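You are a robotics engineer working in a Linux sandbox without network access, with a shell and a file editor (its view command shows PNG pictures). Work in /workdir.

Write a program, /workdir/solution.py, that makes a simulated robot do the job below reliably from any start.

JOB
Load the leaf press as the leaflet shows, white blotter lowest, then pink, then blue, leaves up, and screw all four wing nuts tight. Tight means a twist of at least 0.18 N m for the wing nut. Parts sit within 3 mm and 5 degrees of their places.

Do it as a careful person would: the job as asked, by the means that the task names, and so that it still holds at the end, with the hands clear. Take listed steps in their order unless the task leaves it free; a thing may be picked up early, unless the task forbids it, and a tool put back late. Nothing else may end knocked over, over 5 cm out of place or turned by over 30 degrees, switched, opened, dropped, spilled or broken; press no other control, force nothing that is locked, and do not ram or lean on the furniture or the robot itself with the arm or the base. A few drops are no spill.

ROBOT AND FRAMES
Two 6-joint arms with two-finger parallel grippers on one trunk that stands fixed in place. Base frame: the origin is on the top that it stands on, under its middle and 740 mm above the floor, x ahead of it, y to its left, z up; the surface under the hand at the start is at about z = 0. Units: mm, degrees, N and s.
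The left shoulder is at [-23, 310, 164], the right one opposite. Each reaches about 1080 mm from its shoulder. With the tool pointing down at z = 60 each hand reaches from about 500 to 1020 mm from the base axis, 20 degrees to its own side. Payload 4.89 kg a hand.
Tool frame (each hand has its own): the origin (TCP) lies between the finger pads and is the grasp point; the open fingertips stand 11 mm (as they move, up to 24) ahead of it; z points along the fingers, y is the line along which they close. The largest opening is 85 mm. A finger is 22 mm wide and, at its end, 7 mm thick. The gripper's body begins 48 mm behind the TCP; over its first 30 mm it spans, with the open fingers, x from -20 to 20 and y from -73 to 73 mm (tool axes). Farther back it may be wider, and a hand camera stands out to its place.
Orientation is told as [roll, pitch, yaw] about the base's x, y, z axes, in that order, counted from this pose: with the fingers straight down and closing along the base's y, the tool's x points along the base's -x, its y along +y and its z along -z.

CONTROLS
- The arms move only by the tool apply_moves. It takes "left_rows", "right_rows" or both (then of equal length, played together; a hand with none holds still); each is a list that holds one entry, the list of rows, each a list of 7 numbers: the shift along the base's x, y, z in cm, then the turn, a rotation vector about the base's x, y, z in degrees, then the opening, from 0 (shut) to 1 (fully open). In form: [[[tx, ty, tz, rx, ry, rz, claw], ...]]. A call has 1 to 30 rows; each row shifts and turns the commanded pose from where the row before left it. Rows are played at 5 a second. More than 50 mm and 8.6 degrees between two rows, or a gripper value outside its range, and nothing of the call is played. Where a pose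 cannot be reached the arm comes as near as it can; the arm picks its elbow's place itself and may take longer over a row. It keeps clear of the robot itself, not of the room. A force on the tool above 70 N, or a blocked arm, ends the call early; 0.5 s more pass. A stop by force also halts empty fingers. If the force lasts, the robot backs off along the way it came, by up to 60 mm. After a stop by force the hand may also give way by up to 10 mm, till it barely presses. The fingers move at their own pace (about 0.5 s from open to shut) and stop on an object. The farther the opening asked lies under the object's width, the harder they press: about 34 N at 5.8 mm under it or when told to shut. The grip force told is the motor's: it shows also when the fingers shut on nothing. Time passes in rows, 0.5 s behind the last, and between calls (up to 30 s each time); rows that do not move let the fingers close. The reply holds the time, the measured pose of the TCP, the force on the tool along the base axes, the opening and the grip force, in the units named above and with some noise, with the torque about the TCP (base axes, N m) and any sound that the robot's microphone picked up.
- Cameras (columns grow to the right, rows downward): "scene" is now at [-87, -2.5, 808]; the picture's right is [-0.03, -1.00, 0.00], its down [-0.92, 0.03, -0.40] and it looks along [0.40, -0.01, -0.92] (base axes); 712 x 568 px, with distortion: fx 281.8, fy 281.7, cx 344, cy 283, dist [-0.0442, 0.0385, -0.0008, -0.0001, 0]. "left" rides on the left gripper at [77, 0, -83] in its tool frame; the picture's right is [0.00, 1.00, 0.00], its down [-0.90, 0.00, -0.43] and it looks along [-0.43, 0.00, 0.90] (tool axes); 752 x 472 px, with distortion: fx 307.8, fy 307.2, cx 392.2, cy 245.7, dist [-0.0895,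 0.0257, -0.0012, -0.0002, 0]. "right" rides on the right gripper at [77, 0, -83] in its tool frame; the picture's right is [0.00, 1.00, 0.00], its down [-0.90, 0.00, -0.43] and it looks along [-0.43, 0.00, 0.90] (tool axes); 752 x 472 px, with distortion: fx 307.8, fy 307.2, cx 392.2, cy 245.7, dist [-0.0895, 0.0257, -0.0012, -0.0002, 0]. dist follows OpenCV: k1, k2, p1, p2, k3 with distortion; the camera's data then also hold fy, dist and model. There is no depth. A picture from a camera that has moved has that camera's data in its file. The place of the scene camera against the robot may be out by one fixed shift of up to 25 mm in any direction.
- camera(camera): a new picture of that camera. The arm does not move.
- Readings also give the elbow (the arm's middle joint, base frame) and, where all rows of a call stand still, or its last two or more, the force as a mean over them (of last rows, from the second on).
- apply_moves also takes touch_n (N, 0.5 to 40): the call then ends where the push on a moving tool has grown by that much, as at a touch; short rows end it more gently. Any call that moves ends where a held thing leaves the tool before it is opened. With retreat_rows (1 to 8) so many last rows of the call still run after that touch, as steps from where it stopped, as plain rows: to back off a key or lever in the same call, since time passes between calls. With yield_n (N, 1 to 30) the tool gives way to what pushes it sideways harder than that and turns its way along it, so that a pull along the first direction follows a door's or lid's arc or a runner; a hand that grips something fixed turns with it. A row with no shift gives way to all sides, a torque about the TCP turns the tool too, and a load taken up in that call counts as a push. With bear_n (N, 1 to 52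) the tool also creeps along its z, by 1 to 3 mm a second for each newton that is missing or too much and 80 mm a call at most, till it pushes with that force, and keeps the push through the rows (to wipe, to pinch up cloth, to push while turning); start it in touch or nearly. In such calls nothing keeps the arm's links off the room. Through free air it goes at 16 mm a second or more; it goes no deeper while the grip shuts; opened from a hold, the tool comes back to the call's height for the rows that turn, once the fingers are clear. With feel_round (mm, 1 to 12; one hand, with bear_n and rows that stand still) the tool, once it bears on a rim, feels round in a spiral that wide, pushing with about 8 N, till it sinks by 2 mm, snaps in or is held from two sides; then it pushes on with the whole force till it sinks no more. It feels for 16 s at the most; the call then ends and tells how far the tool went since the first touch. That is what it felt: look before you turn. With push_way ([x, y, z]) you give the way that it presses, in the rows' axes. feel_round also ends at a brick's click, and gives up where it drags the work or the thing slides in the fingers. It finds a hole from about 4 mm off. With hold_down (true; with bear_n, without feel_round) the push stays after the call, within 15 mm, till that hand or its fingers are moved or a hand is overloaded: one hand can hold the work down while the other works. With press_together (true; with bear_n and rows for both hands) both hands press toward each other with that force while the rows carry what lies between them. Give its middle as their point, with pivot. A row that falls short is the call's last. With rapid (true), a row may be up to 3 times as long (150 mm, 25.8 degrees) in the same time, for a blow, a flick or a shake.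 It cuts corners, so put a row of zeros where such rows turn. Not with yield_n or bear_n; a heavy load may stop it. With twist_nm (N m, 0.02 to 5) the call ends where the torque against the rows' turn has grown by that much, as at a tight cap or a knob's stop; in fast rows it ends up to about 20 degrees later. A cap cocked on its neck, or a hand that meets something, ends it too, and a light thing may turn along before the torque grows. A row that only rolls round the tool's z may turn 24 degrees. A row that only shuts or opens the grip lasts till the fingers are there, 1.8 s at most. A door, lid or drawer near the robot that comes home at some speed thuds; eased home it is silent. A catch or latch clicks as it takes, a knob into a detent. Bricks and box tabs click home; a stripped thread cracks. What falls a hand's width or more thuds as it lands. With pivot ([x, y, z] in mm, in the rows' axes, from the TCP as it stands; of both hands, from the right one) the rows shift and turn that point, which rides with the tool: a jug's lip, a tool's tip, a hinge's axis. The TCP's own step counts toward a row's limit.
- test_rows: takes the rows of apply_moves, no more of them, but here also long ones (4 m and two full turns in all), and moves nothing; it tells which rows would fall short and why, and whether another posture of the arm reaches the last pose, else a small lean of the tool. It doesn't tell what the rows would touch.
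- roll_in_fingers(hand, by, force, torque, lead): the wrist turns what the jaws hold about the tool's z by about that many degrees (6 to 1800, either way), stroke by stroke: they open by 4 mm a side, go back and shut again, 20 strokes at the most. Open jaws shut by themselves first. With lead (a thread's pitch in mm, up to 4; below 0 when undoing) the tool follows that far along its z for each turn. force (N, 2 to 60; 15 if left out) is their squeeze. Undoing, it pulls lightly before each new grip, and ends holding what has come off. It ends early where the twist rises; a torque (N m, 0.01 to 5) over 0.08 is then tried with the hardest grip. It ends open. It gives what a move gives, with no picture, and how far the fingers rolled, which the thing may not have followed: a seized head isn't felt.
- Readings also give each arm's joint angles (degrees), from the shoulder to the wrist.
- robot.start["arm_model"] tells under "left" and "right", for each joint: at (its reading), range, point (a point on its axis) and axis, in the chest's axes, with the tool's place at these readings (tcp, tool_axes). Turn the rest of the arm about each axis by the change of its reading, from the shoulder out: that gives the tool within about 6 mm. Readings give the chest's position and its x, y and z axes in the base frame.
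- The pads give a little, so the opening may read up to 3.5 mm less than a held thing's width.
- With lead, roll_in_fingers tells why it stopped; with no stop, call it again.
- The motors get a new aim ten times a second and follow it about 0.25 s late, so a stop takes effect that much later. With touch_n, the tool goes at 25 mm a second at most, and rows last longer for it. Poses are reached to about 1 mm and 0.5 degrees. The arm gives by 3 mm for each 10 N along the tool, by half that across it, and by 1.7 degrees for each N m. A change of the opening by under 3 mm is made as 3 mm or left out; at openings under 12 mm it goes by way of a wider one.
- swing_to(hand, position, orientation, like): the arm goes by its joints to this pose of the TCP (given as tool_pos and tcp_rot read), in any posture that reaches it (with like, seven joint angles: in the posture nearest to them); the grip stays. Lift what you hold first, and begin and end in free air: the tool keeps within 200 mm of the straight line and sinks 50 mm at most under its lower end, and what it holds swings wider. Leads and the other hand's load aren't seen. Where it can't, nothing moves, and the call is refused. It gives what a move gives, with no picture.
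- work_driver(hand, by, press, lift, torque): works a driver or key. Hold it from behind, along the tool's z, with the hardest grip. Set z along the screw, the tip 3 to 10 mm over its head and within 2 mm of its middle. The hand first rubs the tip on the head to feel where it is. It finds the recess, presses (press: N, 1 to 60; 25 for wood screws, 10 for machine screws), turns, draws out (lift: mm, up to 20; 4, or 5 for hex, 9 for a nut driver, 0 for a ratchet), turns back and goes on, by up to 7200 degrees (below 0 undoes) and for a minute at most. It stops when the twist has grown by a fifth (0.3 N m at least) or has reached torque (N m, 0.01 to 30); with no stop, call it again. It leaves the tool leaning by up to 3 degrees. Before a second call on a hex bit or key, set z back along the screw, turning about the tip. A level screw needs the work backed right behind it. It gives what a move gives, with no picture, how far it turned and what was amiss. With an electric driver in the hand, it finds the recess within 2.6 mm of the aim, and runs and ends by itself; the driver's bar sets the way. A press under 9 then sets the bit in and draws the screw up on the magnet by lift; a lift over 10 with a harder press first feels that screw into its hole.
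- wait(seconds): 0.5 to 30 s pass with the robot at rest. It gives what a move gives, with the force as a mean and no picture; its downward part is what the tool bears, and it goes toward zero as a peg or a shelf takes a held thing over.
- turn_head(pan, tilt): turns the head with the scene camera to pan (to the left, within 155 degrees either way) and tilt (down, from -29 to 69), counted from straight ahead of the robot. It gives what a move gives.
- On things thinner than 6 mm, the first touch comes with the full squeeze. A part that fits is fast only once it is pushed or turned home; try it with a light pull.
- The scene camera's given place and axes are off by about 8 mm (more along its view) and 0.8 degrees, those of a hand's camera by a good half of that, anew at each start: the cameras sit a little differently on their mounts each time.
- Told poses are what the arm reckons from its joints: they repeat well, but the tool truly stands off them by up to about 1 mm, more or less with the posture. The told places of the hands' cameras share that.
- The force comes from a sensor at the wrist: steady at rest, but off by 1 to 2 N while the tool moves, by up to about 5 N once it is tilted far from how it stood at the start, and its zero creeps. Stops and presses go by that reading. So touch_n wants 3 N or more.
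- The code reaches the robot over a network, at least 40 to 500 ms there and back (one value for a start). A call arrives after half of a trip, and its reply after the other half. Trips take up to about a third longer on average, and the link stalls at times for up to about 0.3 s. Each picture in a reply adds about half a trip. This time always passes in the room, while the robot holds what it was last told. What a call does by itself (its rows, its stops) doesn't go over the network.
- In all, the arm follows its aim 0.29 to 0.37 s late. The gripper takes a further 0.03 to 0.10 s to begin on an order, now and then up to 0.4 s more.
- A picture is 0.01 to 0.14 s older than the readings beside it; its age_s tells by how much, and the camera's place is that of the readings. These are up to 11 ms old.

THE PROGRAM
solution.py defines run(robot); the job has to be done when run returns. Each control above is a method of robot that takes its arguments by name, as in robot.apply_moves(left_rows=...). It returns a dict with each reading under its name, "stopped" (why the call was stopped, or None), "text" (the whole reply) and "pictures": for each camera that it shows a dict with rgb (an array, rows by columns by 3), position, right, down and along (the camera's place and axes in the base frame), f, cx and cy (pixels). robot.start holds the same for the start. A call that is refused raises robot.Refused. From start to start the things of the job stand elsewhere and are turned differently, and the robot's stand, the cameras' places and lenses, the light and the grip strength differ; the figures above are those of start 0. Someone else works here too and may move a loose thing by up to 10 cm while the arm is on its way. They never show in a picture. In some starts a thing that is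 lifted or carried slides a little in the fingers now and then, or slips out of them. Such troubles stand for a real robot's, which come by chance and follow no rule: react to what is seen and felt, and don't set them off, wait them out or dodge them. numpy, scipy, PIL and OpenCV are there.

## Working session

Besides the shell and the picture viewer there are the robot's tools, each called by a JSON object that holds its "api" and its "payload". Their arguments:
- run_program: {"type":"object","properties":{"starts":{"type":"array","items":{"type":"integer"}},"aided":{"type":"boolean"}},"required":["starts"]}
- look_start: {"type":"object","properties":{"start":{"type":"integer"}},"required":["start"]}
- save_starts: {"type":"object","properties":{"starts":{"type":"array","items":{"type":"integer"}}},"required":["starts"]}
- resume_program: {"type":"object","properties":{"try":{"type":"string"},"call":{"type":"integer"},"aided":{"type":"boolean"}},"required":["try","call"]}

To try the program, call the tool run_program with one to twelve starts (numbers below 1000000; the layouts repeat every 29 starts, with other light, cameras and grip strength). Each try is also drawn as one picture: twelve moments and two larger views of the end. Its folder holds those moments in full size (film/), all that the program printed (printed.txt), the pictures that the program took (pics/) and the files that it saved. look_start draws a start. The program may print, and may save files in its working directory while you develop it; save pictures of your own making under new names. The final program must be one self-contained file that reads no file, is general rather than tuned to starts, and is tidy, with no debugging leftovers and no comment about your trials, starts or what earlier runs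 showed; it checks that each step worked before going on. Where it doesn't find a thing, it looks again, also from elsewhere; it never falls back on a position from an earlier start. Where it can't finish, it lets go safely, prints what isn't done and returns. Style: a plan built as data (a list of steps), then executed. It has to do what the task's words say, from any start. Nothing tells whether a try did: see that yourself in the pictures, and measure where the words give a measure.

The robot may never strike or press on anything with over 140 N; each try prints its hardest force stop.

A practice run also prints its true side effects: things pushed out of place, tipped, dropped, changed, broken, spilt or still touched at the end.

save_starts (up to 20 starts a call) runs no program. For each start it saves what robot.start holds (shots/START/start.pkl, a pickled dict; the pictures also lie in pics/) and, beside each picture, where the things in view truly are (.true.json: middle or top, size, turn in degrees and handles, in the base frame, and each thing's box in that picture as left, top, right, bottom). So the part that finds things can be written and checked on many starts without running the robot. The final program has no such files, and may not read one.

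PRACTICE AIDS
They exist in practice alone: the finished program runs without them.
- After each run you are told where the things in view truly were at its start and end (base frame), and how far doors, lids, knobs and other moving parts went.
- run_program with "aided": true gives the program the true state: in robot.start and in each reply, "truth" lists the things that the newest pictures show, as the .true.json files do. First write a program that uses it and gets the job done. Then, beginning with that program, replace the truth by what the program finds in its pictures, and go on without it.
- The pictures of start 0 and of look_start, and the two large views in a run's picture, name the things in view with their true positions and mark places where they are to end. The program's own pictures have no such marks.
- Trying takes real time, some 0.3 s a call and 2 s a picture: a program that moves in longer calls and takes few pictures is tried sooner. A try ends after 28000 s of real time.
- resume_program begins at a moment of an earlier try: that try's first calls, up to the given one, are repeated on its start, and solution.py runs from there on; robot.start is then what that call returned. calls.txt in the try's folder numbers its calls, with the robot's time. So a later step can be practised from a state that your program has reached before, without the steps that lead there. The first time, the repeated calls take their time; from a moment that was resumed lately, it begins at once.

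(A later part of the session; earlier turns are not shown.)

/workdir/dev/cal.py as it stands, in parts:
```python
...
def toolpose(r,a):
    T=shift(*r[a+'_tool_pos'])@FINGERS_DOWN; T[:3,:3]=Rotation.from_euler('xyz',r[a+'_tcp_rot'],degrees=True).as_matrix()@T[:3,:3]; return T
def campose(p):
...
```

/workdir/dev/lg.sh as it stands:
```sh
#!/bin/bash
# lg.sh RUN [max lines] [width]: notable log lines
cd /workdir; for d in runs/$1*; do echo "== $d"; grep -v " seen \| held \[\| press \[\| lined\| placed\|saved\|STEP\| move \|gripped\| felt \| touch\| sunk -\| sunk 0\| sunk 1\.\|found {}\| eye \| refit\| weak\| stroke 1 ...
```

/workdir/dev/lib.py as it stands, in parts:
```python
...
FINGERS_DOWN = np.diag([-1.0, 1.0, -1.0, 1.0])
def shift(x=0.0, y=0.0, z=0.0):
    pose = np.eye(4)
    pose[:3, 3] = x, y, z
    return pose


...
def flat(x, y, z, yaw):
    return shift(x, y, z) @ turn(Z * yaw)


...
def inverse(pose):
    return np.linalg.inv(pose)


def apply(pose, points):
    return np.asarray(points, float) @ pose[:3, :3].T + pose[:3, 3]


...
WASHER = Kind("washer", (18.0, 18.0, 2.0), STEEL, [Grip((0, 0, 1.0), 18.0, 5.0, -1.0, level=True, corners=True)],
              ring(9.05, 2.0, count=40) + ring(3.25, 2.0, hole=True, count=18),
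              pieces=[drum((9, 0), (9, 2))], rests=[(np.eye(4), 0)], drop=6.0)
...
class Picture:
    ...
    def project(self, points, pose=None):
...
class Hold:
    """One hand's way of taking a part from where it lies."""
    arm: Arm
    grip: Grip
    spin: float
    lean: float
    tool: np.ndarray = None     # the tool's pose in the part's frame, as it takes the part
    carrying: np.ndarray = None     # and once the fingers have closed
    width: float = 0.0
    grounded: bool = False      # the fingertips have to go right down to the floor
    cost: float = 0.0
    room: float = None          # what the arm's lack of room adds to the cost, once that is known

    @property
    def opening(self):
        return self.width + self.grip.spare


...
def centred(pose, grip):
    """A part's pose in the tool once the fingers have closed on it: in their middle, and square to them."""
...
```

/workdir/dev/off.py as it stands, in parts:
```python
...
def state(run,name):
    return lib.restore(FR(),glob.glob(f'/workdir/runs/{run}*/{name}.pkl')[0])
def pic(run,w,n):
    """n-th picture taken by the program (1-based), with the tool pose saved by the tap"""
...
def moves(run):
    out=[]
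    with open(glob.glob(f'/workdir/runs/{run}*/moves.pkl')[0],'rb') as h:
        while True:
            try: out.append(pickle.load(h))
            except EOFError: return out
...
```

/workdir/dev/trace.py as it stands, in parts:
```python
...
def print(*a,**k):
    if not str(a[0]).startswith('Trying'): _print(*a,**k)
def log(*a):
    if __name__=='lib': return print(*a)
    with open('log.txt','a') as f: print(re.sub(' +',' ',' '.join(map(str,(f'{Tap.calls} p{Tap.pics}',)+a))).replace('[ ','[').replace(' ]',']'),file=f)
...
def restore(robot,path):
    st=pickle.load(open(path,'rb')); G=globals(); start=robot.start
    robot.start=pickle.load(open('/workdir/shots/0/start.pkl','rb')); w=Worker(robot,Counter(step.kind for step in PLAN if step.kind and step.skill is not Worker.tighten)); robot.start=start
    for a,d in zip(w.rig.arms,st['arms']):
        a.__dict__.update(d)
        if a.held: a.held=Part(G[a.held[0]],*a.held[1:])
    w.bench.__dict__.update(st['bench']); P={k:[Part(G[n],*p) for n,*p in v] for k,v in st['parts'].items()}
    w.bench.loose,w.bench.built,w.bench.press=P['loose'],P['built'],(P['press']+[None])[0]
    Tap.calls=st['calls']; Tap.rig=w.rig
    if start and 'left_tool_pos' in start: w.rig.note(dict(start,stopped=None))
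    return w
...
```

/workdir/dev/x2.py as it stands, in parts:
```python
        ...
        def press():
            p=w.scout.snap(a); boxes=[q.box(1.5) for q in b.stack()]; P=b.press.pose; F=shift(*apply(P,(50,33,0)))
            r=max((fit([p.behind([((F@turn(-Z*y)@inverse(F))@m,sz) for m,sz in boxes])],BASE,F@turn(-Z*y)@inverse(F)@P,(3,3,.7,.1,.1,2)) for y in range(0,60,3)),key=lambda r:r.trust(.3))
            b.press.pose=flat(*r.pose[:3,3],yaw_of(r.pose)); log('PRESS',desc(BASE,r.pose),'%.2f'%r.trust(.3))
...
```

```bash
cd /workdir; dev/lg.sh 059 70 170
```

```text
== runs/059_start30
424 p96 held MOVED [-0.4 0.2 -0.1 -0.1 0. 0.] 0.52 [-2.2 -0.4 1.7 -0. -0. 0.] 0.36 [0.8 0.3 0.6 -0.2 0.1 0.] 0.8525365957811443
430 p97 sunk 7.5 drop 4.8
441 p99 sunk 6.7 drop 4.7
454 p101 sunk 8.0 drop 4.8
484 p108 held MOVED [0.3 -0.3 -0.1 0. 0.1 -0.] 0.71 [4.1 -0.1 -2.7 -0.2 0. -0.] 0.92
493 p110 sunk 7.8 drop 1.5
497 p111 held MOVED [0.1 0.5 0.2 0. -0.1 -0.] 0.73 [-3.4 0.3 2.9 -0.2 -0. -0.] 0.93
716 p139 stroke 39/180 tip 70.5 3.2 [0. 1.3 0.7] -0.16 True 
734 p142 held MOVED [2. -0.1 -0.6 0.2 -1.2 6.4] 0.86 [2.7 -0.2 -0.7 0.2 -1.3 6.8] 0.85
876 p152 stroke 31/180 tip 70.2 3.2 [0.6 1. 0.6] -0.17 True 
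898 p155 held MOVED [0.4 0.8 0.1 -0. -0.4 -2.8] 0.44 [1.9 -1.2 1.6 0. 0.9 -0.3] 0.56
910 p156 TROUBLE the wing nut is not where it was
919 p159 DRAG [288.1 128.8 -2.7] yaw -105.2 tilt 90.6 left [11.5 -27.7 0.]
1085 p175 stroke 38/180 tip 70.3 3.2 [0. -0.3 -0.5] -0.13 True 
1087 p175 DRAG [66.9 -52.6 5.3] yaw -102.9 tilt 111.4 right [49.5 49.5 0.]
1119 p180 TROUBLE the fingers did not close on the wing nut
1138 p185 TROUBLE the wing nut is not where it was
1166 p190 TROUBLE the fingers did not close on the wing nut
1189 p195 TROUBLE the fingers did not close on the wing nut
1213 p200 TROUBLE the fingers did not close on the wing nut
1240 p205 TROUBLE the fingers did not close on the wing nut
1264 p210 TROUBLE the fingers did not close on the wing nut
1288 p215 TROUBLE the fingers did not close on the wing nut
1315 p220 TROUBLE the fingers did not close on the wing nut
1337 p225 SHORT left [79.9 -29.5 25.3] [-0.1 0. -29.1] [0. 0. 0.] q [47.6 16.4 125.1 108.2 50.3 -135.8] other [-100.1 -12.4 108. 95.7 90.1 -60.4] own [1.4 2.2] left hand 
1337 p225 TROUBLE the left hand fell short
1357 p228 TROUBLE the fingers did not close on the wing nut
1381 p233 SHORT right [78.7 -27.9 25.8] [-0.1 0. -30.] [0. 0. 0.] q [47.7 15.7 122.9 95.5 61.4 28.1] other [-99.9 -12.1 107.6 95.4 90.2 -38.7] own [0.2 0.9] right hand wo
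1381 p233 TROUBLE the right hand fell short
1402 p236 SHORT left [78.8 -27.2 25.7] [0. 0. -30.2] [0. 0. 0.] q [47.5 16.1 125.2 107.4 50.4 43.4] other [-100.1 -12.4 107.9 95.5 89.8 59.8] own [0.3 0.7] left hand woul
1402 p236 TROUBLE the left hand fell short
1418 p239 SHORT left [78.7 -26.4 25.4] [0. -0.1 -30.7] [0. 0. 0.] q [47.4 15.5 125.9 108.6 50.3 -135.7] other [-100.1 -12.4 107.9 95.5 89.8 59.8] own [-0.2 -0.1] left han
1418 p239 TROUBLE the left hand fell short
1439 p242 TROUBLE the fingers did not close on the wing nut
1441 p242 SHORT right [79.3 -27.5 104.2] [0.2 0.2 71.4] [0. 0. 0.] q [47.8 18.7 123.6 99.2 61.6 -152.8] other [-100. -12.2 107.7 95.4 90. -39.2] own [-13.8 0.9] right han
1463 p247 SHORT right [79.8 -24.3 23.8] [-0.1 0. -27.9] [0. 0. 0.] q [47. 21.4 118.6 87.9 59.9 23.] other [-100. -12.2 107.7 95.4 90. -39.2] own [0.7 6.2] right hand woul
1463 p247 TROUBLE the right hand fell short
1469 p247 real {'test_rows': 103, 'apply_moves': 1249, 'camera': 206} 1938
1087 p175 1905s saved s21
== runs/059_start41
88 p22 candidate washer 0.64 [199.1 375.1 15.] yaw -0.0 tilt 0.1
103 p24 stopped: stopped in row 12 (left hand): the held thing left the tool; the commanded pose is now the measured one 3.1 0.0
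103 p24 TROUBLE the end stop slipped out of the left hand
109 p26 candidate end stop 1.0 [251.2 184. 4.1] yaw 112.4 tilt 89.7
124 p29 held MOVED [-0.4 -0.8 -0.4 0.1 0.3 -0.] 0.66 [1.2 -0.7 -1.9 -0. 0. -0.] 0.88
131 p30 sunk 10.6 drop 0.0
144 p32 sunk 10.4 drop 0.0
157 p34 sunk 10.9 drop 0.0
169 p36 sunk 9.5 drop 0.0
180 p38 sunk 11.7 drop 0.0
391 p83 stopped: stopped in row 9 (left hand): the held thing left the tool; the commanded pose is now the measured one 54.8 0.1
391 p83 TROUBLE the drying card slipped out of the left hand
397 p85 candidate drying card 0.99 [418.4 -156.2 16.1] yaw 151.4 tilt 0.3
479 p103 held MOVED [-2.2 -0.2 -0.5 -0.1 1.3 -0.2] 0.74 [-0.5 -0.3 -3.2 -0. -0.7 0.1] 0.89
559 p121 held MOVED [0.3 0.6 0.1 -0. -0. -0.] 0.51 [-1.6 0.4 1.9 -0. -0. -0.] 0.63
565 p122 sunk 7.1 drop 6.7
576 p124 sunk 7.3 drop 6.8
580 p125 held MOVED [1.1 -0.2 -0. -0. 0. 0.] 0.69 [2.1 -0.2 -1. -0.1 0. 0.] 0.85
586 p126 sunk 7.0 drop 5.8
648 p140 held MOVED [1.7 0.1 0.3 -0. -0. -0.] 0.54 [-2.2 0.2 2.6 -0.1 -0. -0.] 0.55
653 p140 sunk 7.9 drop 6.0
663 p142 sunk 8.4 drop 6.0
674 p144 sunk 8.3 drop 6.0
684 p146 sunk 8.2 drop 6.1
694 p148 sunk 7.8 drop 6.0
704 p150 sunk 8.2 drop 6.0
715 p152 sunk 7.8 drop 6.1
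725 p154 sunk 8.1 drop 6.1
736 p156 sunk 7.7 drop 6.1
746 p158 sunk 8.4 drop 6.1
756 p160 sunk 7.6 drop 6.2
766 p162 sunk 8.2 drop 6.1
777 p164 sunk 7.9 drop 6.1
789 p166 sunk 7.5 drop 6.1
790 p166 TROUBLE the washer does not go in
811 p169 TROUBLE there is no clear way for the right hand
822 p171 TROUBLE there is no clear way for the right hand
829 p172 vetoed
842 p174 stopped: stopped in row 16 (right hand): the held thing left the tool; the commanded pose is now the measured one 12.8 0.0
842 p174 TROUBLE the washer slipped out of the right hand
848 p176 candidate washer 0.6 None
851 p177 candidate washer 0.6 None
851 p177 candidate washer 0.6 None
858 p178 candidate washer 0.6 None
858 p178 candidate washer 0.6 None
861 p179 candidate washer 0.6 None
861 p179 candidate washer 0.6 None
864 p180 candidate washer 0.6 None
864 p180 candidate washer 0.67 [172.3 336. 1.3] yaw -0.0 tilt 1.4
884 p183 TROUBLE the fingers did not close on the washer
891 p185 candidate washer 1.0 [172.1 337.3 0.9] yaw 0.0 tilt 0.1
904 p188 stopped: stopped in row 2 (right hand): the held thing left the tool; the commanded pose is now the measured one 13.2 0.0
905 p188 TROUBLE the fingers did not close on the washer
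912 p190 candidate washer 1.0 [171.6 337.3 1.] yaw -0.0 tilt 0.1
927 p193 TROUBLE the fingers did not close on the washer
934 p195 candidate washer 1.0 [171.5 336.3 1.] yaw -0.0 tilt 0.2
948 p198 TROUBLE the fingers did not close on the washer
955 p200 candidate washer 0.91 [162.9 339. 1.1] yaw -0.0 tilt 0.3
971 p203 TROUBLE the fingers did not close on the washer
978 p205 candidate washer 0.74 [163.1 339. 1.1] yaw -0.0 tilt 0.8
997 p209 held MOVED [-0.3 0.6 -0. -0.1 -0. -0.] 0.49 [8. 0. -3.9 -0. 0.1 -0.] 0.86
1006 p211 sunk 6.2 drop 0.0
1010 p212 held MOVED [-0.9 0.4 -0.1 -0. 0. -0.] 0.41 [0.1 0.4 3.4 -0. -0. 0.] 0.60
1012 p212 stopped: stopped in row 3 (right hand): the held thing left the tool; the commanded pose is now the measured one 13.2 0.0
1012 p212 TROUBLE the washer slipped out of the right hand
1018 p214 candidate washer 0.6 None
1022 p215 candidate washer 0.6 None
1022 p215 candidate washer 0.6 None
1028 p216 candidate washer 0.6 None
1028 p216 candidate washer 0.6 None
630 p136 947s saved s17
```

```bash
cd /workdir; awk '/STEP 14 /{f=1} f' runs/059_start41/log.txt | grep -v " press \[\|saved\|refit\|stopped\|candidate washer 0.6 None" | cut -c1-170 | awk '$1<665 || $1>785' | head -150
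```

```text
518 p112 STEP 14 place: washer at (50.0, 33.0), 56 mm up
518 p112 move [200.2 325. 15.] yaw -0.0 tilt 0.3 right 0 False 0 0
522 p113 seen 1 [200.4 324.5 15.1] yaw 0.0 tilt 0.8 q 0.91 s 1.00 c 0.93
525 p114 seen 2 [200.2 324.5 14.9] yaw 0.1 tilt 1.6 q 0.91 s 1.00 c 0.69
528 p114 gripped 17.2 15.9 [1.2 0.5 0.8] [0. 0.6 0.3] False
532 p115 held [0.5 -0.4 0. -0. 0. -0.] 0.69 [0.1 -0.4 0.5 -0. 0. -0.] 0.64
535 p116 held [-0.2 -0.1 -0. -0. 0. -0.] 0.86 [-0.1 -0.1 -0.1 -0. -0. 0.] 0.86
537 p116 lined [-0.1 0.3 -0.] [-0.9 -0.2 0.1]
540 p117 held [-0.7 -0.5 0.1 -0. -0. -0.] 0.47 [-0.8 -0.6 0.4 -0. -0. -0.] 0.59
541 p117 sunk -0.3 drop 4.2
545 p118 placed [49.5 32.3 58.1] yaw -60.0 tilt 0.5 q 0.97 s 1.00 c 0.65
546 p118 STEP 15 place: washer at (-50.0, -33.0), 56 mm up
546 p118 move [199.1 375.1 15.] yaw -0.0 tilt 0.1 right -10 False 0 0
550 p119 seen 1 [199.1 374.4 15.] yaw 0.0 tilt 0.1 q 0.81 s 1.00 c 0.79
553 p120 seen 2 [199. 374.2 14.9] yaw -0.0 tilt 0.5 q 0.83 s 1.00 c 0.72
555 p120 gripped 16.8 16.3 [-0.5 -0.2 0.3] [0.1 0.1 -0.6] False
559 p121 held MOVED [0.3 0.6 0.1 -0. -0. -0.] 0.51 [-1.6 0.4 1.9 -0. -0. -0.] 0.63
562 p122 held [0.2 0.3 -0. -0. 0. -0.] 0.72 [0.5 0.2 -0.3 -0. 0. -0.] 0.72
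563 p122 lined [-0.2 1.1 -0.3] [0.8 0.2 0.]
565 p122 touch [-0.1 0.2 5.3] [0.6 0.9 1.4]
565 p122 sunk 7.1 drop 6.7
569 p123 held [-0.4 0.3 0.1 0. -0. -0.] 0.49 [-1.7 -0.1 1.9 -0.1 -0. -0.] 0.56
572 p124 held [0. -0.7 0. -0. -0. -0.] 0.57 [-0.9 -0.7 0.9 -0.1 -0. -0.] 0.51
574 p124 lined [-0.6 0.5 0.3] [0.6 -0.9 -0.]
576 p124 touch [0.1 -0.1 5.6] [0.6 0.8 2.2]
576 p124 sunk 7.3 drop 6.8
580 p125 held MOVED [1.1 -0.2 -0. -0. 0. 0.] 0.69 [2.1 -0.2 -1. -0.1 0. 0.] 0.85
583 p126 held [-0.2 -0.1 -0.1 -0.1 0. 0.] 0.76 [0.3 -0.1 -0.6 -0.1 0. 0.] 0.81
584 p126 lined [-0.1 -0.2 0.4] [0.2 -0.3 0.1]
586 p126 touch [0.2 0.5 4.3] [1.4 0.8 1.8]
586 p126 sunk 7.0 drop 5.8
590 p127 held [-0.2 0.2 -0.1 -0.1 0. 0.] 0.74 [0.6 0.2 -0.8 -0.1 0. 0.] 0.81
593 p128 held [-0.2 0.1 -0.1 -0.1 0. -0.] 0.78 [0.7 0.1 -0.9 -0.1 0. -0.] 0.87
594 p128 lined [0.2 0. 0.9] [1.1 -1. 0.]
597 p129 held [0. -0. -0. -0.1 0. 0.] 0.77 [0.3 -0. -0.3 -0.1 0. 0.] 0.79
598 p129 sunk -0.2 drop 5.7
602 p130 placed [-49.7 -32.4 57.5] yaw 90.0 tilt 1.0 q 0.83 s 1.00 c 0.96
603 p130 STEP 16 place: washer at (50.0, -33.0), 56 mm up
603 p130 move [197.7 424.8 15.] yaw -0.0 tilt 0.3 right -18 False 0 0
607 p131 seen 1 [198. 424.9 15.2] yaw 0.1 tilt 1.2 q 1.00 s 1.00 c 0.42
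610 p132 seen 2 [197.3 424.7 14.4] yaw 0.0 tilt 1.5 q 1.00 s 1.00 c 0.36
613 p132 gripped 16.8 15.3 [1.5 -0.8 2.8] [-0. -0.4 0.8] False
617 p133 held [0.5 1.1 0.1 -0.1 -0. 0.] 0.61 [0.7 0.3 0.8 -0. 0. -0.] 0.68
620 p134 held [0. 0. 0.1 -0. -0. 0.] 0.61 [2.9 -0.1 -1. -0.1 0. -0.] 0.63
621 p134 lined [0.2 0.1 -0.4] [0.2 1. 0.4]
624 p135 held [1.6 -0.6 0.1 -0.1 0. 0.] 0.64 [1.8 -0.6 -0.1 -0.1 0. 0.] 0.64
625 p135 sunk -0.1 drop 3.5
629 p136 placed [49.6 -32.8 56.6] yaw 90.0 tilt 0.9 q 0.76 s 1.00 c 0.98
630 p136 STEP 17 place: washer at (-50.0, 33.0), 56 mm up
630 p136 move [196.3 475.6 15.] yaw -0.0 tilt 0.1 right -25 False 0 0
634 p137 seen 1 [196.1 473.9 15.1] yaw -0.0 tilt 0.8 q 0.97 s 1.00 c 0.57
637 p138 seen 2 [196. 474.2 14.6] yaw 0.0 tilt 1.1 q 0.95 s 1.00 c 0.57
640 p138 gripped 16.8 16.2 [-0.6 -1.5 2.6] [0. 0.6 0.8] False
645 p139 held [0.5 0.2 0. -0. -0. -0.] 0.40 [-0.6 1. 2.1 -0.1 -0. 0.] 0.50
648 p140 held MOVED [1.7 0.1 0.3 -0. -0. -0.] 0.54 [-2.2 0.2 2.6 -0.1 -0. -0.] 0.55
651 p140 lined [-0.1 0.3 -0.3] [-0.7 -0.9 -0.]
653 p140 touch [-0.2 0. 5.4] [2.3 1.7 2.5]
653 p140 sunk 7.9 drop 6.0
657 p141 held [-0.2 0.2 0. -0. -0. -0.] 0.57 [-1.4 0.2 0.7 -0.1 -0. -0.] 0.59
660 p142 held [-0.2 -0.1 0. -0.1 -0. 0.] 0.67 [-0.8 -0.1 0.4 -0.1 -0. 0.] 0.66
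661 p142 lined [0. 0.2 -0.1] [-0.8 1.2 0.1]
663 p142 touch [0.1 -0.2 5.9] [2.2 1. 2.7]
663 p142 sunk 8.4 drop 6.0
787 p166 lined [0. -0.2 0.3] [0.5 0.3 0.1]
789 p166 touch [0.3 0.4 5.1] [2.6 2.8 2.1]
789 p166 sunk 7.5 drop 6.1
790 p166 TROUBLE the washer does not go in
795 p167 held [0.5 -0.1 0. -0.1 0. -0.] 0.45 [2.3 0.1 -1. -0.1 0. -0.] 0.54
803 p168 move [133. 315. 1.] yaw -0.0 tilt 0.0 right -18 True 0 0
807 p169 seen 1 [131.9 317.6 1.] yaw 0.0 tilt 0.3 q 1.00 s 1.00 c 0.37
811 p169 TROUBLE there is no clear way for the right hand
814 p170 move [131.9 317.6 1.] yaw 0.0 tilt 0.3 right -18 True 0 0
818 p171 seen 1 [131.6 317.7 1.] yaw 0.0 tilt 0.8 q 0.91 s 1.00 c 0.71
822 p171 TROUBLE there is no clear way for the right hand
825 p172 move [131.6 317.7 1.] yaw 0.0 tilt 0.8 right -18 True 0 0
829 p172 vetoed
829 p172 move [131.6 317.7 1.] yaw 0.0 tilt 0.8 right -32 True 0 0
833 p173 seen 1 [132. 317.6 1.] yaw 0.1 tilt 0.6 q 0.91 s 1.00 c 0.44
836 p174 seen 2 [131.4 317.9 0.4] yaw 0.1 tilt 0.3 q 0.91 s 1.00 c 0.45
839 p174 gripped 16.3 17.1 [0.1 -1.3 2.7] [0.9 0.2 -0.7] True
842 p174 TROUBLE the washer slipped out of the right hand
864 p180 candidate washer 0.67 [172.3 336. 1.3] yaw -0.0 tilt 1.4
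867 p181 move [172.3 336. 1.3] yaw -0.0 tilt 1.4 right -18 True 0 0
875 p182 seen 1 [172.4 335.2 1.2] yaw 0.3 tilt 1.5 q 0.93 s 1.00 c 0.98
878 p183 seen 2 [172.5 335.3 0.9] yaw 0.4 tilt 0.9 q 0.90 s 1.00 c 0.98
882 p183 weak 13.2 1.8
883 p183 gripped 8.8 0.0 [-0.4 -1.8 4.8] [0.2 0.7 0.7] True
884 p183 TROUBLE the fingers did not close on the washer
891 p185 candidate washer 1.0 [172.1 337.3 0.9] yaw 0.0 tilt 0.1
894 p186 move [172.1 337.3 0.9] yaw 0.0 tilt 0.1 right -32 True 0 0
898 p187 seen 1 [172.6 336.3 1.] yaw 0.0 tilt 0.7 q 0.79 s 1.00 c 0.98
901 p188 seen 2 [172.2 337. 0.6] yaw 0.1 tilt 1.1 q 0.79 s 1.00 c 0.98
904 p188 gripped 13.2 0.0 [0.5 -1.8 1.5] [0.7 0.1 0.6] True
905 p188 TROUBLE the fingers did not close on the washer
912 p190 candidate washer 1.0 [171.6 337.3 1.] yaw -0.0 tilt 0.1
915 p191 move [171.6 337.3 1.] yaw -0.0 tilt 0.1 right 25 True 0 0
919 p192 seen 1 [171.9 338.4 4.] yaw -0.0 tilt 0.0 q 1.00 s 1.00 c 0.99
922 p193 seen 2 [171.3 337.3 0.7] yaw -0.0 tilt 0.5 q 1.00 s 1.00 c 0.99
926 p193 gripped 13.2 0.0 [1.9 -0.4 4.5] [0.9 -0.1 0.2] True
927 p193 TROUBLE the fingers did not close on the washer
934 p195 candidate washer 1.0 [171.5 336.3 1.] yaw -0.0 tilt 0.2
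937 p196 move [171.5 336.3 1.] yaw -0.0 tilt 0.2 right 40 True 0 0
941 p197 seen 1 [171.5 336.2 1.] yaw -0.0 tilt 0.2 q 1.00 s 1.00 c 0.96
944 p198 seen 2 [171.2 336.1 0.7] yaw -0.0 tilt 0.4 q 0.98 s 1.00 c 0.96
947 p198 gripped 12.8 0.0 [1.4 -1.5 3.] [0.6 -0. -0.9] True
948 p198 TROUBLE the fingers did not close on the washer
955 p200 candidate washer 0.91 [162.9 339. 1.1] yaw -0.0 tilt 0.3
958 p201 move [162.9 339. 1.1] yaw -0.0 tilt 0.3 right -18 True 0 0
962 p202 seen 1 [164.6 335.9 4.3] yaw 0.1 tilt 1.6 q 0.72 s 1.00 c 0.80
965 p203 seen 2 [163.1 338.7 1.] yaw -0.1 tilt 1.0 q 0.62 s 1.00 c 0.69
969 p203 weak 9.6 1.6
970 p203 gripped 9.6 1.5 [0.7 -1.9 6.7] [0.9 -0.1 0.6] True
971 p203 TROUBLE the fingers did not close on the washer
978 p205 candidate washer 0.74 [163.1 339. 1.1] yaw -0.0 tilt 0.8
981 p206 move [163.1 339. 1.1] yaw -0.0 tilt 0.8 right -32 True 0 0
985 p207 seen 1 [164.7 334.6 4.4] yaw 0.3 tilt 1.7 q 0.69 s 1.00 c 0.86
988 p208 seen 2 [163.6 337.6 1.1] yaw -0.1 tilt 3.6 q 0.59 s 1.00 c 0.85
992 p208 gripped 16.3 17.1 [-0.6 -2. 2.8] [-0.3 0. -0.8] True
997 p209 held MOVED [-0.3 0.6 -0. -0.1 -0. -0.] 0.49 [8. 0. -3.9 -0. 0.1 -0.] 0.86
1000 p210 held [-0.4 0.6 -0.1 -0. 0. 0.] 0.78 [0.9 0.6 -0.8 -0. 0. 0.] 0.78
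1002 p210 lined [-0.2 0.1 -0.4] [0.1 -0.4 0.1]
1005 p211 held [-0.4 0.4 -0. -0. 0. 0.] 0.90 [-0.5 0.4 -0. -0. 0. 0.] 0.90
1006 p211 touch [0. 0.3 9.2] [2.6 0.3 1.5]
1006 p211 sunk 6.2 drop 0.0
1010 p212 held MOVED [-0.9 0.4 -0.1 -0. 0. -0.] 0.41 [0.1 0.4 3.4 -0. -0. 0.] 0.60
1012 p212 TROUBLE the washer slipped out of the right hand
1128 p245 candidate washer 0.66 [373.5 1100.6 8.5] yaw -0.0 tilt 0.0
1131 p246 move [373.5 1100.6 8.5] yaw -0.0 tilt 0.0 left 0 False 0 0
1135 p247 seen 1 [375.8 1099.7 15.] yaw -0.0 tilt 0.1 q 0.26 s 1.00 c 0.17
1135 p247 TROUBLE the washer is not where it was
1141 p249 candidate washer 0.62 [464.3 1028.9 7.6] yaw -0.0 tilt 0.1
1147 p250 move [464.3 1028.9 7.6] yaw -0.0 tilt 0.1 left 0 False 0 0
1153 p251 seen 1 [467.8 1028.7 1.] yaw 0.0 tilt 0.0 q 0.26 s 1.00 c 0.99
1153 p251 TROUBLE the washer is not where it was
1159 p253 candidate washer 0.64 [402.1 1167.5 15.] yaw 0.0 tilt 0.4
1165 p254 move [402.1 1167.5 15.] yaw 0.0 tilt 0.4 left 0 False 0 0
1171 p255 seen 1 [404. 1168.7 15.1] yaw 0.0 tilt 0.4 q 0.16 s 1.00 c 0.89
1171 p255 TROUBLE the washer is not where it was
1181 p258 candidate washer 0.61 [393.5 1273.8 12.8] yaw 0.0 tilt 1.0
1187 p259 move [393.5 1273.8 12.8] yaw 0.0 tilt 1.0 left -10 False 0 0
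1193 p260 seen 1 [390.4 1271.9 15.1] yaw 0.0 tilt 0.9 q 0.59 s 1.00 c 0.61
1196 p261 seen 2 [386.4 1269.2 21.6] yaw 0.1 tilt 0.9 q 0.52 s 1.00 c 0.43
1196 p261 TROUBLE the washer is not where it was
1206 p264 candidate washer 0.62 [330.4 1324.3 0.8] yaw 0.0 tilt 0.2
1212 p265 move [330.4 1324.3 0.8] yaw 0.0 tilt 0.2 left -18 True 0 0
1218 p266 seen 1 [330.1 1323.8 1.] yaw 0.0 tilt 0.3 q 0.64 s 1.00 c 0.25
1218 p266 TROUBLE the washer is not where it was
1233 p271 candidate washer 0.6 [294.1 1338.6 18.6] yaw 0.0 tilt 0.3
1239 p272 move [294.1 1338.6 18.6] yaw 0.0 tilt 0.3 left -18 False 0 0
1245 p273 seen 1 [298.3 1343.2 15.] yaw -0.0 tilt 0.4 q 0.59 s 1.00 c 0.26
```

View /workdir/runs/059_start41/film.png

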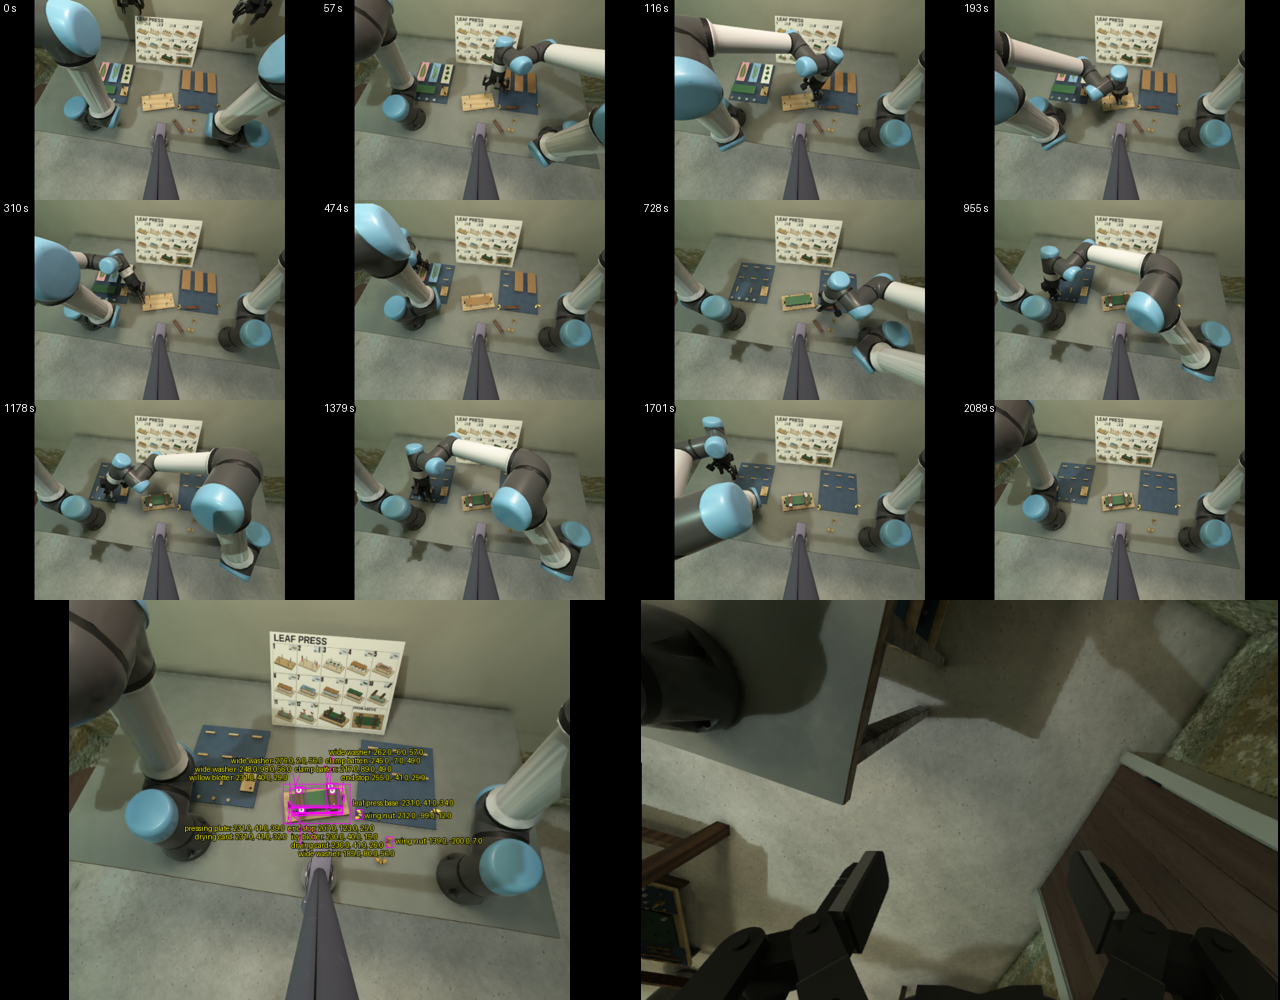

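```bash
cd /workdir; sed -n 1,60p dev/viz.py; cat > /tmp/a2.py <<'E'
from off import *
run='059_start41'
w=state(run,'s17')
tiles=[]
for n in (115,116,117,121,122,123,124,129,133,134,135,139,140,141,142):
    p=pic(run,w,n)
    c=p.project(apply(p.tool,[(0,0,19)]))[0].astype(int)
    t=p.rgb[c[1]-45:c[1]+45,c[0]-45:c[0]+45]
    t=cv2.resize(np.uint8(np.clip(255*(t/255)**0.7,0,255)),None,fx=3,fy=3,interpolation=cv2.INTER_CUBIC)[...,::-1].copy()
    cv2.putText(t,str(n),(4,16),0,0.55,(0,255,255),1); tiles.append(t)
cv2.imwrite('/tmp/v.png',np.vstack([np.hstack(tiles[i:i+5]) for i in range(0,15,5)]))
E
dev/py /tmp/a2.py
```

```text
import sys,pickle,time,json; sys.path.insert(0,'/workdir/dev')
from lib import *
import lib; lib.log=lambda *a: None
np.set_printoptions(suppress=True,precision=2,linewidth=170)
def tile(pic,kind,f,out=300,pad=10,text=''):
    uv=pic.project(apply(f.pose,kind.points())); c=(uv.min(0)+uv.max(0))/2; h=(uv.max(0)-uv.min(0)).max()/2+pad; s=out/2/h
    M=np.float32([[s,0,out/2-s*c[0]],[0,s,out/2-s*c[1]]]); im=cv2.warpAffine(np.uint8(255*(pic.rgb[...,::-1]/255)**.7),M,(out,out),flags=cv2.INTER_CUBIC)
    P,_,_=expected_edges(pic,kind,f.pose)
    for q in pic.project(apply(f.pose,P)): cv2.circle(im,tuple(np.int32((q-c)*s*4+out*2)),4,(0,0,255),-1,shift=2)
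    for sg in f.sightings:
        if sg.picture is pic:
            for q in sg.pixels: cv2.circle(im,tuple(np.int32((q-c)*s*4+out*2)),3,(0,255,0),-1,shift=2)
    cv2.putText(im,f'{text} q{f.quality:.2f} s{f.shown:.2f} c{f.colour:.2f}',(2,12),0,.42,(0,255,255),1)
    return im
def sheet_of(tiles,n=6,name='view/a.png'):
    tiles=list(tiles); tiles+=[tiles[0]*0]*(-len(tiles)%n)
    cv2.imwrite('/workdir/'+name,np.vstack([np.hstack(tiles[i:i+n]) for i in range(0,len(tiles),n)]))
def desc(kind,P): return f'{(P@kind.middle)[:3,3].round(1)} yaw {yaw_of(P):.1f} tilt {tilt_of(P):.1f}'
def survey_pics(s):
    f,truth=pickle.load(open('/workdir/dev/truth.pkl','rb'))[s]
    D=pickle.load(open('/workdir/'+f,'rb')); st=pickle.load(open(f'/workdir/shots/{s}/start.pkl','rb'))
    A={n:Arm(n,st) for n in('left','right')}; P=[]
    for tag,h,rd,p,_ in D:
        if h=='scene': continue
        p=dict(p); p['rgb']=cv2.imdecode(p['rgb'],1); A[h].read(rd); P.append(Picture(p,A[h]))
    return P,A,truth,st
```

View /tmp/v.png

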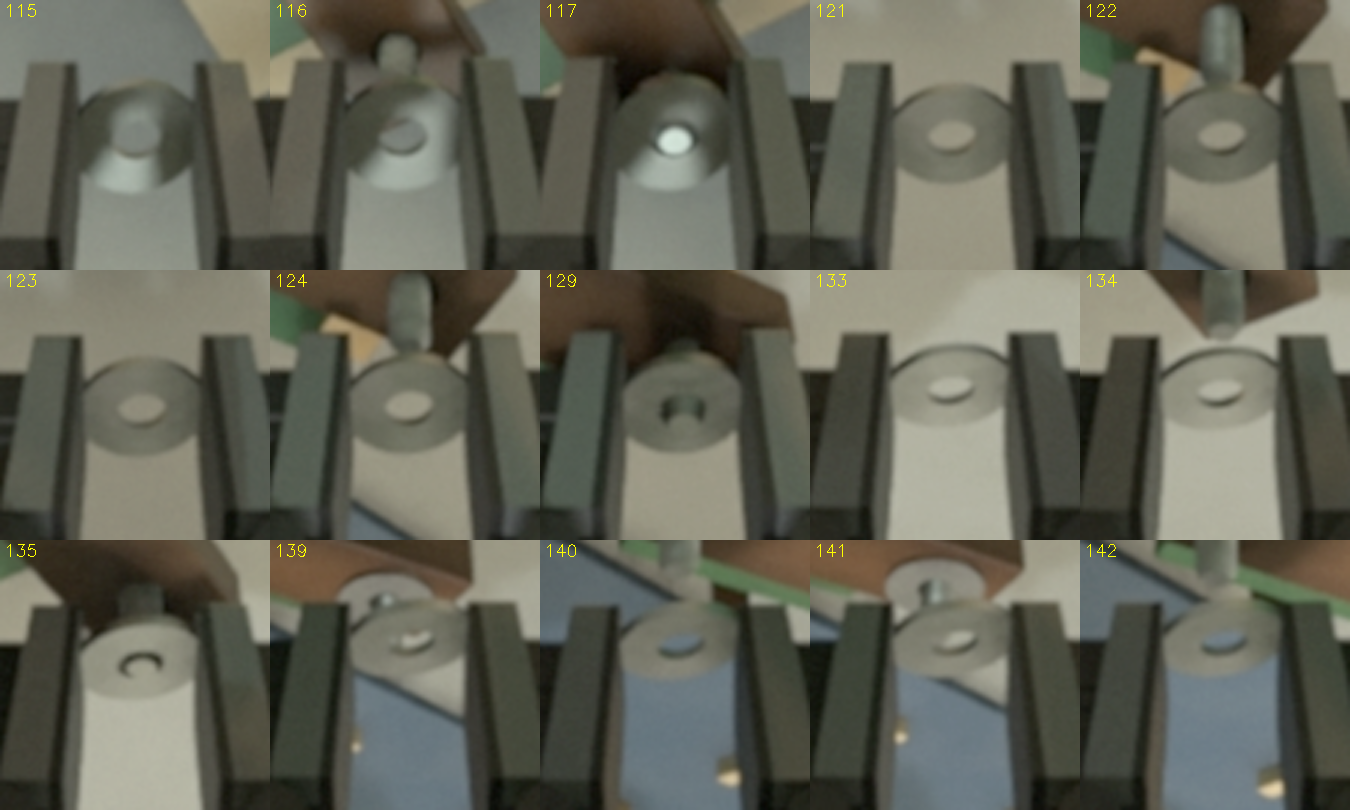

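```bash
cd /workdir; df -h . | tail -1; for d in runs/0[345]*; do n=$(grep -c "place: washer" $d/log.txt 2>/dev/null); [ "${n:-0}" -gt 0 ] && echo "$d $n $(ls $d/pics | wc -l) $(ls $d | grep -c 'moves.pkl\|pics.pkl')"; done; awk '/STEP 14 /{f=1} /STEP 18 /{f=0} f' runs/059_start30/log.txt | grep -v " press \[\|saved\|refit\|stopped\|lined\|seen 1" | cut -c1-150
```

```text
/dev/vda        252G  5.8G   76G   8% /
runs/036_start4 4 274 1
runs/042_start0 4 450 2
runs/042_start2 4 320 2
runs/043_start31 4 426 2
runs/044_start6 7 866 2
runs/044_start7 5 816 2
runs/055_start8 8 340 2
runs/055_start9 4 642 2
runs/056_start11 5 764 2
runs/058_start13 4 478 2
runs/058_start39 4 406 2
runs/059_start30 4 500 2
runs/059_start41 4 552 2
411 p93 STEP 14 place: washer at (50.0, 33.0), 56 mm up
411 p93 move [189.3 519. 15.] yaw -0.0 tilt 0.1 left -25 False 0 0
418 p95 seen 2 [190.1 519.5 15.] yaw 0.0 tilt 0.4 q 0.84 s 1.00 c 0.83
420 p95 gripped 16.8 18.8 [-1.4 0.7 0.6] [-0. -0.4 0.2] False
424 p96 held MOVED [-0.4 0.2 -0.1 -0.1 0. 0.] 0.52 [-2.2 -0.4 1.7 -0. -0. 0.] 0.36 [0.8 0.3 0.6 -0.2 0.1 0.] 0.8525365957811443
427 p97 held [-0.1 0. -0. -0.2 -0. 0.] 0.84 [0.2 0. -0.2 -0.2 -0. 0.] 0.83
430 p97 touch [-0.1 -0.3 3.8] [0.6 -1.3 0.3]
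430 p97 sunk 7.5 drop 4.8
434 p98 held [-0.7 0.2 -0.1 -0.2 0. -0.] 0.81 [-0.2 0.2 -0.4 -0.2 -0. -0.] 0.86
437 p99 held [0.3 -0.3 0. -0.2 0. -0.] 0.85 [0.6 -0.3 -0.2 -0.2 0. -0.] 0.88
441 p99 touch [-0.3 -0.2 3.] [0. -0.8 -1.5]
441 p99 sunk 6.7 drop 4.7
445 p100 held [0.3 -0.4 -0. -0.2 0. -0.] 0.88 [1. -0.4 -0.4 -0.2 0. -0.] 0.90
448 p101 held [-0.1 0.2 -0.1 -0.2 0. 0.] 0.90 [0.7 0.2 -0.5 -0.2 0. 0.] 0.95
454 p101 touch [0.2 0.1 4.2] [0.5 -1.5 2.1]
454 p101 sunk 8.0 drop 4.8
458 p102 held [-0.1 0.4 -0. -0.2 0. -0.] 0.90 [0.5 0.4 -0.4 -0.2 0. -0.] 0.95
461 p103 held [0. -0.2 -0.1 -0.2 0. -0.] 0.88 [0.9 -0.1 -0.6 -0.2 0. -0.] 0.92
465 p104 held [0.3 -0.3 0. -0.2 0. -0.] 0.90 [0.2 -0.3 0.1 -0.2 0. -0.] 0.90
466 p104 sunk 0.3 drop 4.7
470 p105 placed [50.1 32.5 56.] yaw 90.0 tilt 0.1 q 0.84 s 1.00 c 1.00
471 p105 STEP 15 place: washer at (-50.0, -33.0), 56 mm up
471 p105 move [189.6 568.9 15.] yaw -0.0 tilt 0.1 left -18 False 0 0
478 p107 seen 2 [190. 569.3 14.7] yaw 0.0 tilt 0.3 q 0.98 s 1.00 c 0.74
480 p107 gripped 16.8 18.5 [-0.4 0.2 0.6] [0.4 0.3 0.1] False
484 p108 held MOVED [0.3 -0.3 -0.1 0. 0.1 -0.] 0.71 [4.1 -0.1 -2.7 -0.2 0. -0.] 0.92
487 p109 held [0.7 0.5 -0.1 -0.2 0.1 0.] 0.95 [2.8 0.5 -1.6 -0.2 0. 0.] 0.91
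491 p109 touch [-0.1 0. 1.1] [0.3 -0.7 0.2]
492 p110 held [0.2 0.2 -0.1 -0.1 0.1 0.] 0.95 [3.2 0.1 -2.3 -0.1 0. 0.] 0.88
493 p110 touch [0. 0. 7.8] [0.2 -1. 0.2]
493 p110 sunk 7.8 drop 1.5
497 p111 held MOVED [0.1 0.5 0.2 0. -0.1 -0.] 0.73 [-3.4 0.3 2.9 -0.2 -0. -0.] 0.93
500 p112 held [-0. 0.1 0.1 -0.2 -0. 0.] 0.95 [-1.1 0.1 0.9 -0.2 -0. 0.] 0.94
504 p113 held [-0.3 0.1 0. -0.2 -0. -0.] 0.97 [-0.9 0.1 0.4 -0.2 -0. -0.] 0.97
505 p113 sunk -0.8 drop 4.4
509 p114 placed [-50.3 -33.4 55.7] yaw 90.0 tilt 0.6 q 0.86 s 1.00 c 1.00
510 p114 STEP 16 place: washer at (50.0, -33.0), 56 mm up
510 p114 move [190.1 619. 15.] yaw -0.0 tilt 0.1 left 10 False 0 0
517 p116 seen 2 [190.4 619.2 14.7] yaw 0.0 tilt 0.3 q 1.00 s 1.00 c 0.99
519 p116 gripped 16.8 17.9 [-0.5 -0.5 0.5] [-0. 0.4 -0.3] False
523 p117 held [0.8 0.5 -0. 0. 0. 0.] 0.90 [0.9 0.5 -0.3 0.1 0. 0.] 0.90
526 p118 held [0.2 -0.4 -0.1 0.1 0. 0.] 0.90 [1. -0.4 -1.9 0.1 0. 0.] 0.87
530 p119 held [-0. -0.4 -0.1 0.1 0. -0.] 0.90 [0.8 -0.5 -2. 0.1 0. -0.] 0.89
531 p119 sunk -0.1 drop 4.6
535 p120 placed [50.2 -33.1 56.] yaw -120.0 tilt 0.4 q 0.91 s 1.00 c 1.00
536 p120 STEP 17 place: washer at (-50.0, 33.0), 56 mm up
536 p120 move [190.4 668.9 15.] yaw -0.0 tilt 0.0 left 0 False 0 0
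543 p122 seen 2 [190.6 669. 14.9] yaw 0.0 tilt 0.2 q 1.00 s 1.00 c 0.89
545 p122 gripped 16.8 18.9 [-0.2 -0.5 0.5] [0.2 0.5 -0.1] False
549 p123 held [-1.4 0.6 -0. -0.1 -0. 0.] 0.85 [-0.6 0.6 -1.1 -0.1 -0. 0.] 0.83
552 p124 held [0.2 -0.1 0.1 -0.1 -0. 0.] 0.93 [-0.1 -0.1 0.3 -0.1 -0. 0.] 0.93
556 p125 held [0.3 0. 0.1 -0.1 -0. -0.] 0.93 [-0.1 0. 0.7 -0.1 0. 0.] 0.97
557 p125 sunk 0.1 drop 4.5
561 p126 placed [-50.4 32.8 56.3] yaw 120.0 tilt 0.5 q 0.91 s 1.00 c 0.98
```

```bash
cd /workdir; cat > dev/wset.py <<'E'
"""dataset of held-washer pictures"""
from off import *
import re
def nums(s): return [float(x) for x in re.findall(r'-?\d+\.?\d*(?:e-?\d+)?',s)]
def tool(out,n):
    T=shift(*out[n+'_tool_pos'])@FINGERS_DOWN
    T[:3,:3]=Rotation.from_euler('xyz',out[n+'_tcp_rot'],degrees=True).as_matrix()@T[:3,:3]; return T
G=[]
for run in '042_start0 042_start2 043_start31 044_start6 044_start7 055_start8 055_start9 056_start11 058_start13 058_start39 059_start30 059_start41'.split():
    try: w=state(run,'s14')
    except Exception as e:
        try: w=state(run,'end')
        except Exception: print(run,'no state'); continue
    D={m[0]:m for m in moves(run)}
    step=None; g=None; press=w.bench.press.pose
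    for line in open(f'runs/{run}/log.txt'):
        t=line.split(); 
        if not t[0].isdigit(): continue
        c,p=int(t[0]),int(t[1][1:])
        if t[2]=='STEP': step=line; g=None
        if not step or 'place: washer' not in step: continue
        if t[2]=='move': arm=[x for x in t if x in('left','right')][0]; lean=int(t[t.index(arm)+1]); grounded=t[t.index(arm)+2]=='True'
        if t[2]=='seen': seen=nums(line.split('seen')[1])[1:4]
        if t[2]=='press' and float(t[-5])>.7: v=nums(line.split('press')[1]); press=flat(v[0],v[1],v[2]-7,v[3])
        if t[2]=='gripped' and float(t[4])>6:
            T=tool(D[max(k for k in D if k<=c)][3],arm)
            g=dict(run=run,arm=arm,lean=lean,grounded=grounded,width=float(t[3]),squeeze=float(t[4]),pose=centred(inverse(T)@shift(*seen)@shift(z=-1),WASHER.grips[0]),pics=[],events=[],stud=nums(step.split(' at ')[1])[:2]); G.append(g)
        if g is None: continue
        if t[2]=='held':
            P=pic(run,w,p); c0=P.project(apply(P.tool,[(0,0,19)]))[0].astype(int)
            P.rgb=np.uint8(P.rgb); g['pics'].append((p,P)); g['events'].append(('pic',len(g['pics'])-1))
        if t[2]=='sunk':
            T=tool(D[max(k for k in D if k<=c)][3],arm)
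            g['events'].append(('sunk',float(t[3]),float(t[5]),inverse(press@shift(*g['stud']))@T))
        if t[2]=='TROUBLE': g=None
G=[g for g in G if g['pics']]
pickle.dump(G,open('/tmp/wset.pkl','wb'))
for g in G: print(g['run'],g['arm'],g['lean'],g['grounded'],g['squeeze'],len(g['pics']),[e[1] for e in g['events'] if e[0]=='sunk'][:6])
E
dev/py dev/wset.py
```

```text
042_start0 left 0 False 18.9 3 [2.6]
042_start0 left -10 False 19.6 3 [-0.3]
042_start0 right 0 False 22.2 3 [-0.0]
042_start0 right -10 False 19.8 3 [-0.2]
042_start2 left 0 False 17.9 3 [0.5]
042_start2 left -10 False 20.6 18 [4.7, 4.6, 4.8, 4.6, 4.8, -1.3]
042_start2 right 0 False 20.5 3 [-0.6]
042_start2 right -10 False 20.5 3 [0.3]
043_start31 left 0 False 18.2 3 [0.4]
043_start31 right 0 False 18.3 3 [-0.0]
043_start31 right 0 False 18.1 3 [-0.3]
043_start31 right 0 False 18.6 3 [-0.6]
044_start6 left 10 False 16.0 3 [-0.1]
044_start6 left 10 False 16.4 1 []
044_start7 left 25 False 19.7 3 [-0.8]
044_start7 left 18 True 18.0 3 [0.0]
044_start7 left 0 False 19.5 3 [-0.4]
055_start8 left -25 False 17.7 1 []
055_start9 left 18 True 16.5 3 [-0.6]
055_start9 right -18 True 21.0 3 [0.1]
055_start9 right -10 False 17.5 9 [8.2, 7.9, 7.7, -0.3]
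055_start9 left 40 True 16.8 3 [-0.2]
056_start11 right 0 False 16.0 1 []
056_start11 right -18 True 18.0 3 [-0.3]
056_start11 right 0 False 16.1 2 []
056_start11 right 0 False 18.4 2 [7.4]
056_start11 right -10 False 16.2 6 [11.5, 11.0]
058_start13 left -18 False 28.0 5 [6.5, -0.0]
058_start13 left 18 False 28.5 5 [7.5, -0.6]
058_start13 left -10 False 28.0 5 [6.3, -0.4]
058_start13 left 0 False 25.4 11 [4.4, 4.1, 5.1, -0.1]
058_start39 right 0 False 19.1 3 [-0.2]
058_start39 right 0 False 20.4 5 [7.0, -0.5]
058_start39 right -10 False 19.8 3 [0.0]
058_start39 right -18 False 19.9 9 [7.6, 6.7, 7.9, 0.1]
059_start30 left -25 False 18.8 9 [7.5, 6.7, 8.0, 0.3]
059_start30 left -18 False 18.5 6 [7.8, -0.8]
059_start30 left 10 False 17.9 3 [-0.1]
059_start30 left 0 False 18.9 3 [0.1]
059_start41 right 0 False 15.9 3 [-0.3]
059_start41 right -10 False 16.3 9 [7.1, 7.3, 7.0, -0.2]
059_start41 right -18 False 15.3 3 [-0.1]
059_start41 right -25 False 16.2 28 [7.9, 8.4, 8.3, 8.2, 7.8, 8.2]
059_start41 right -32 True 17.1 4 [6.2]
```

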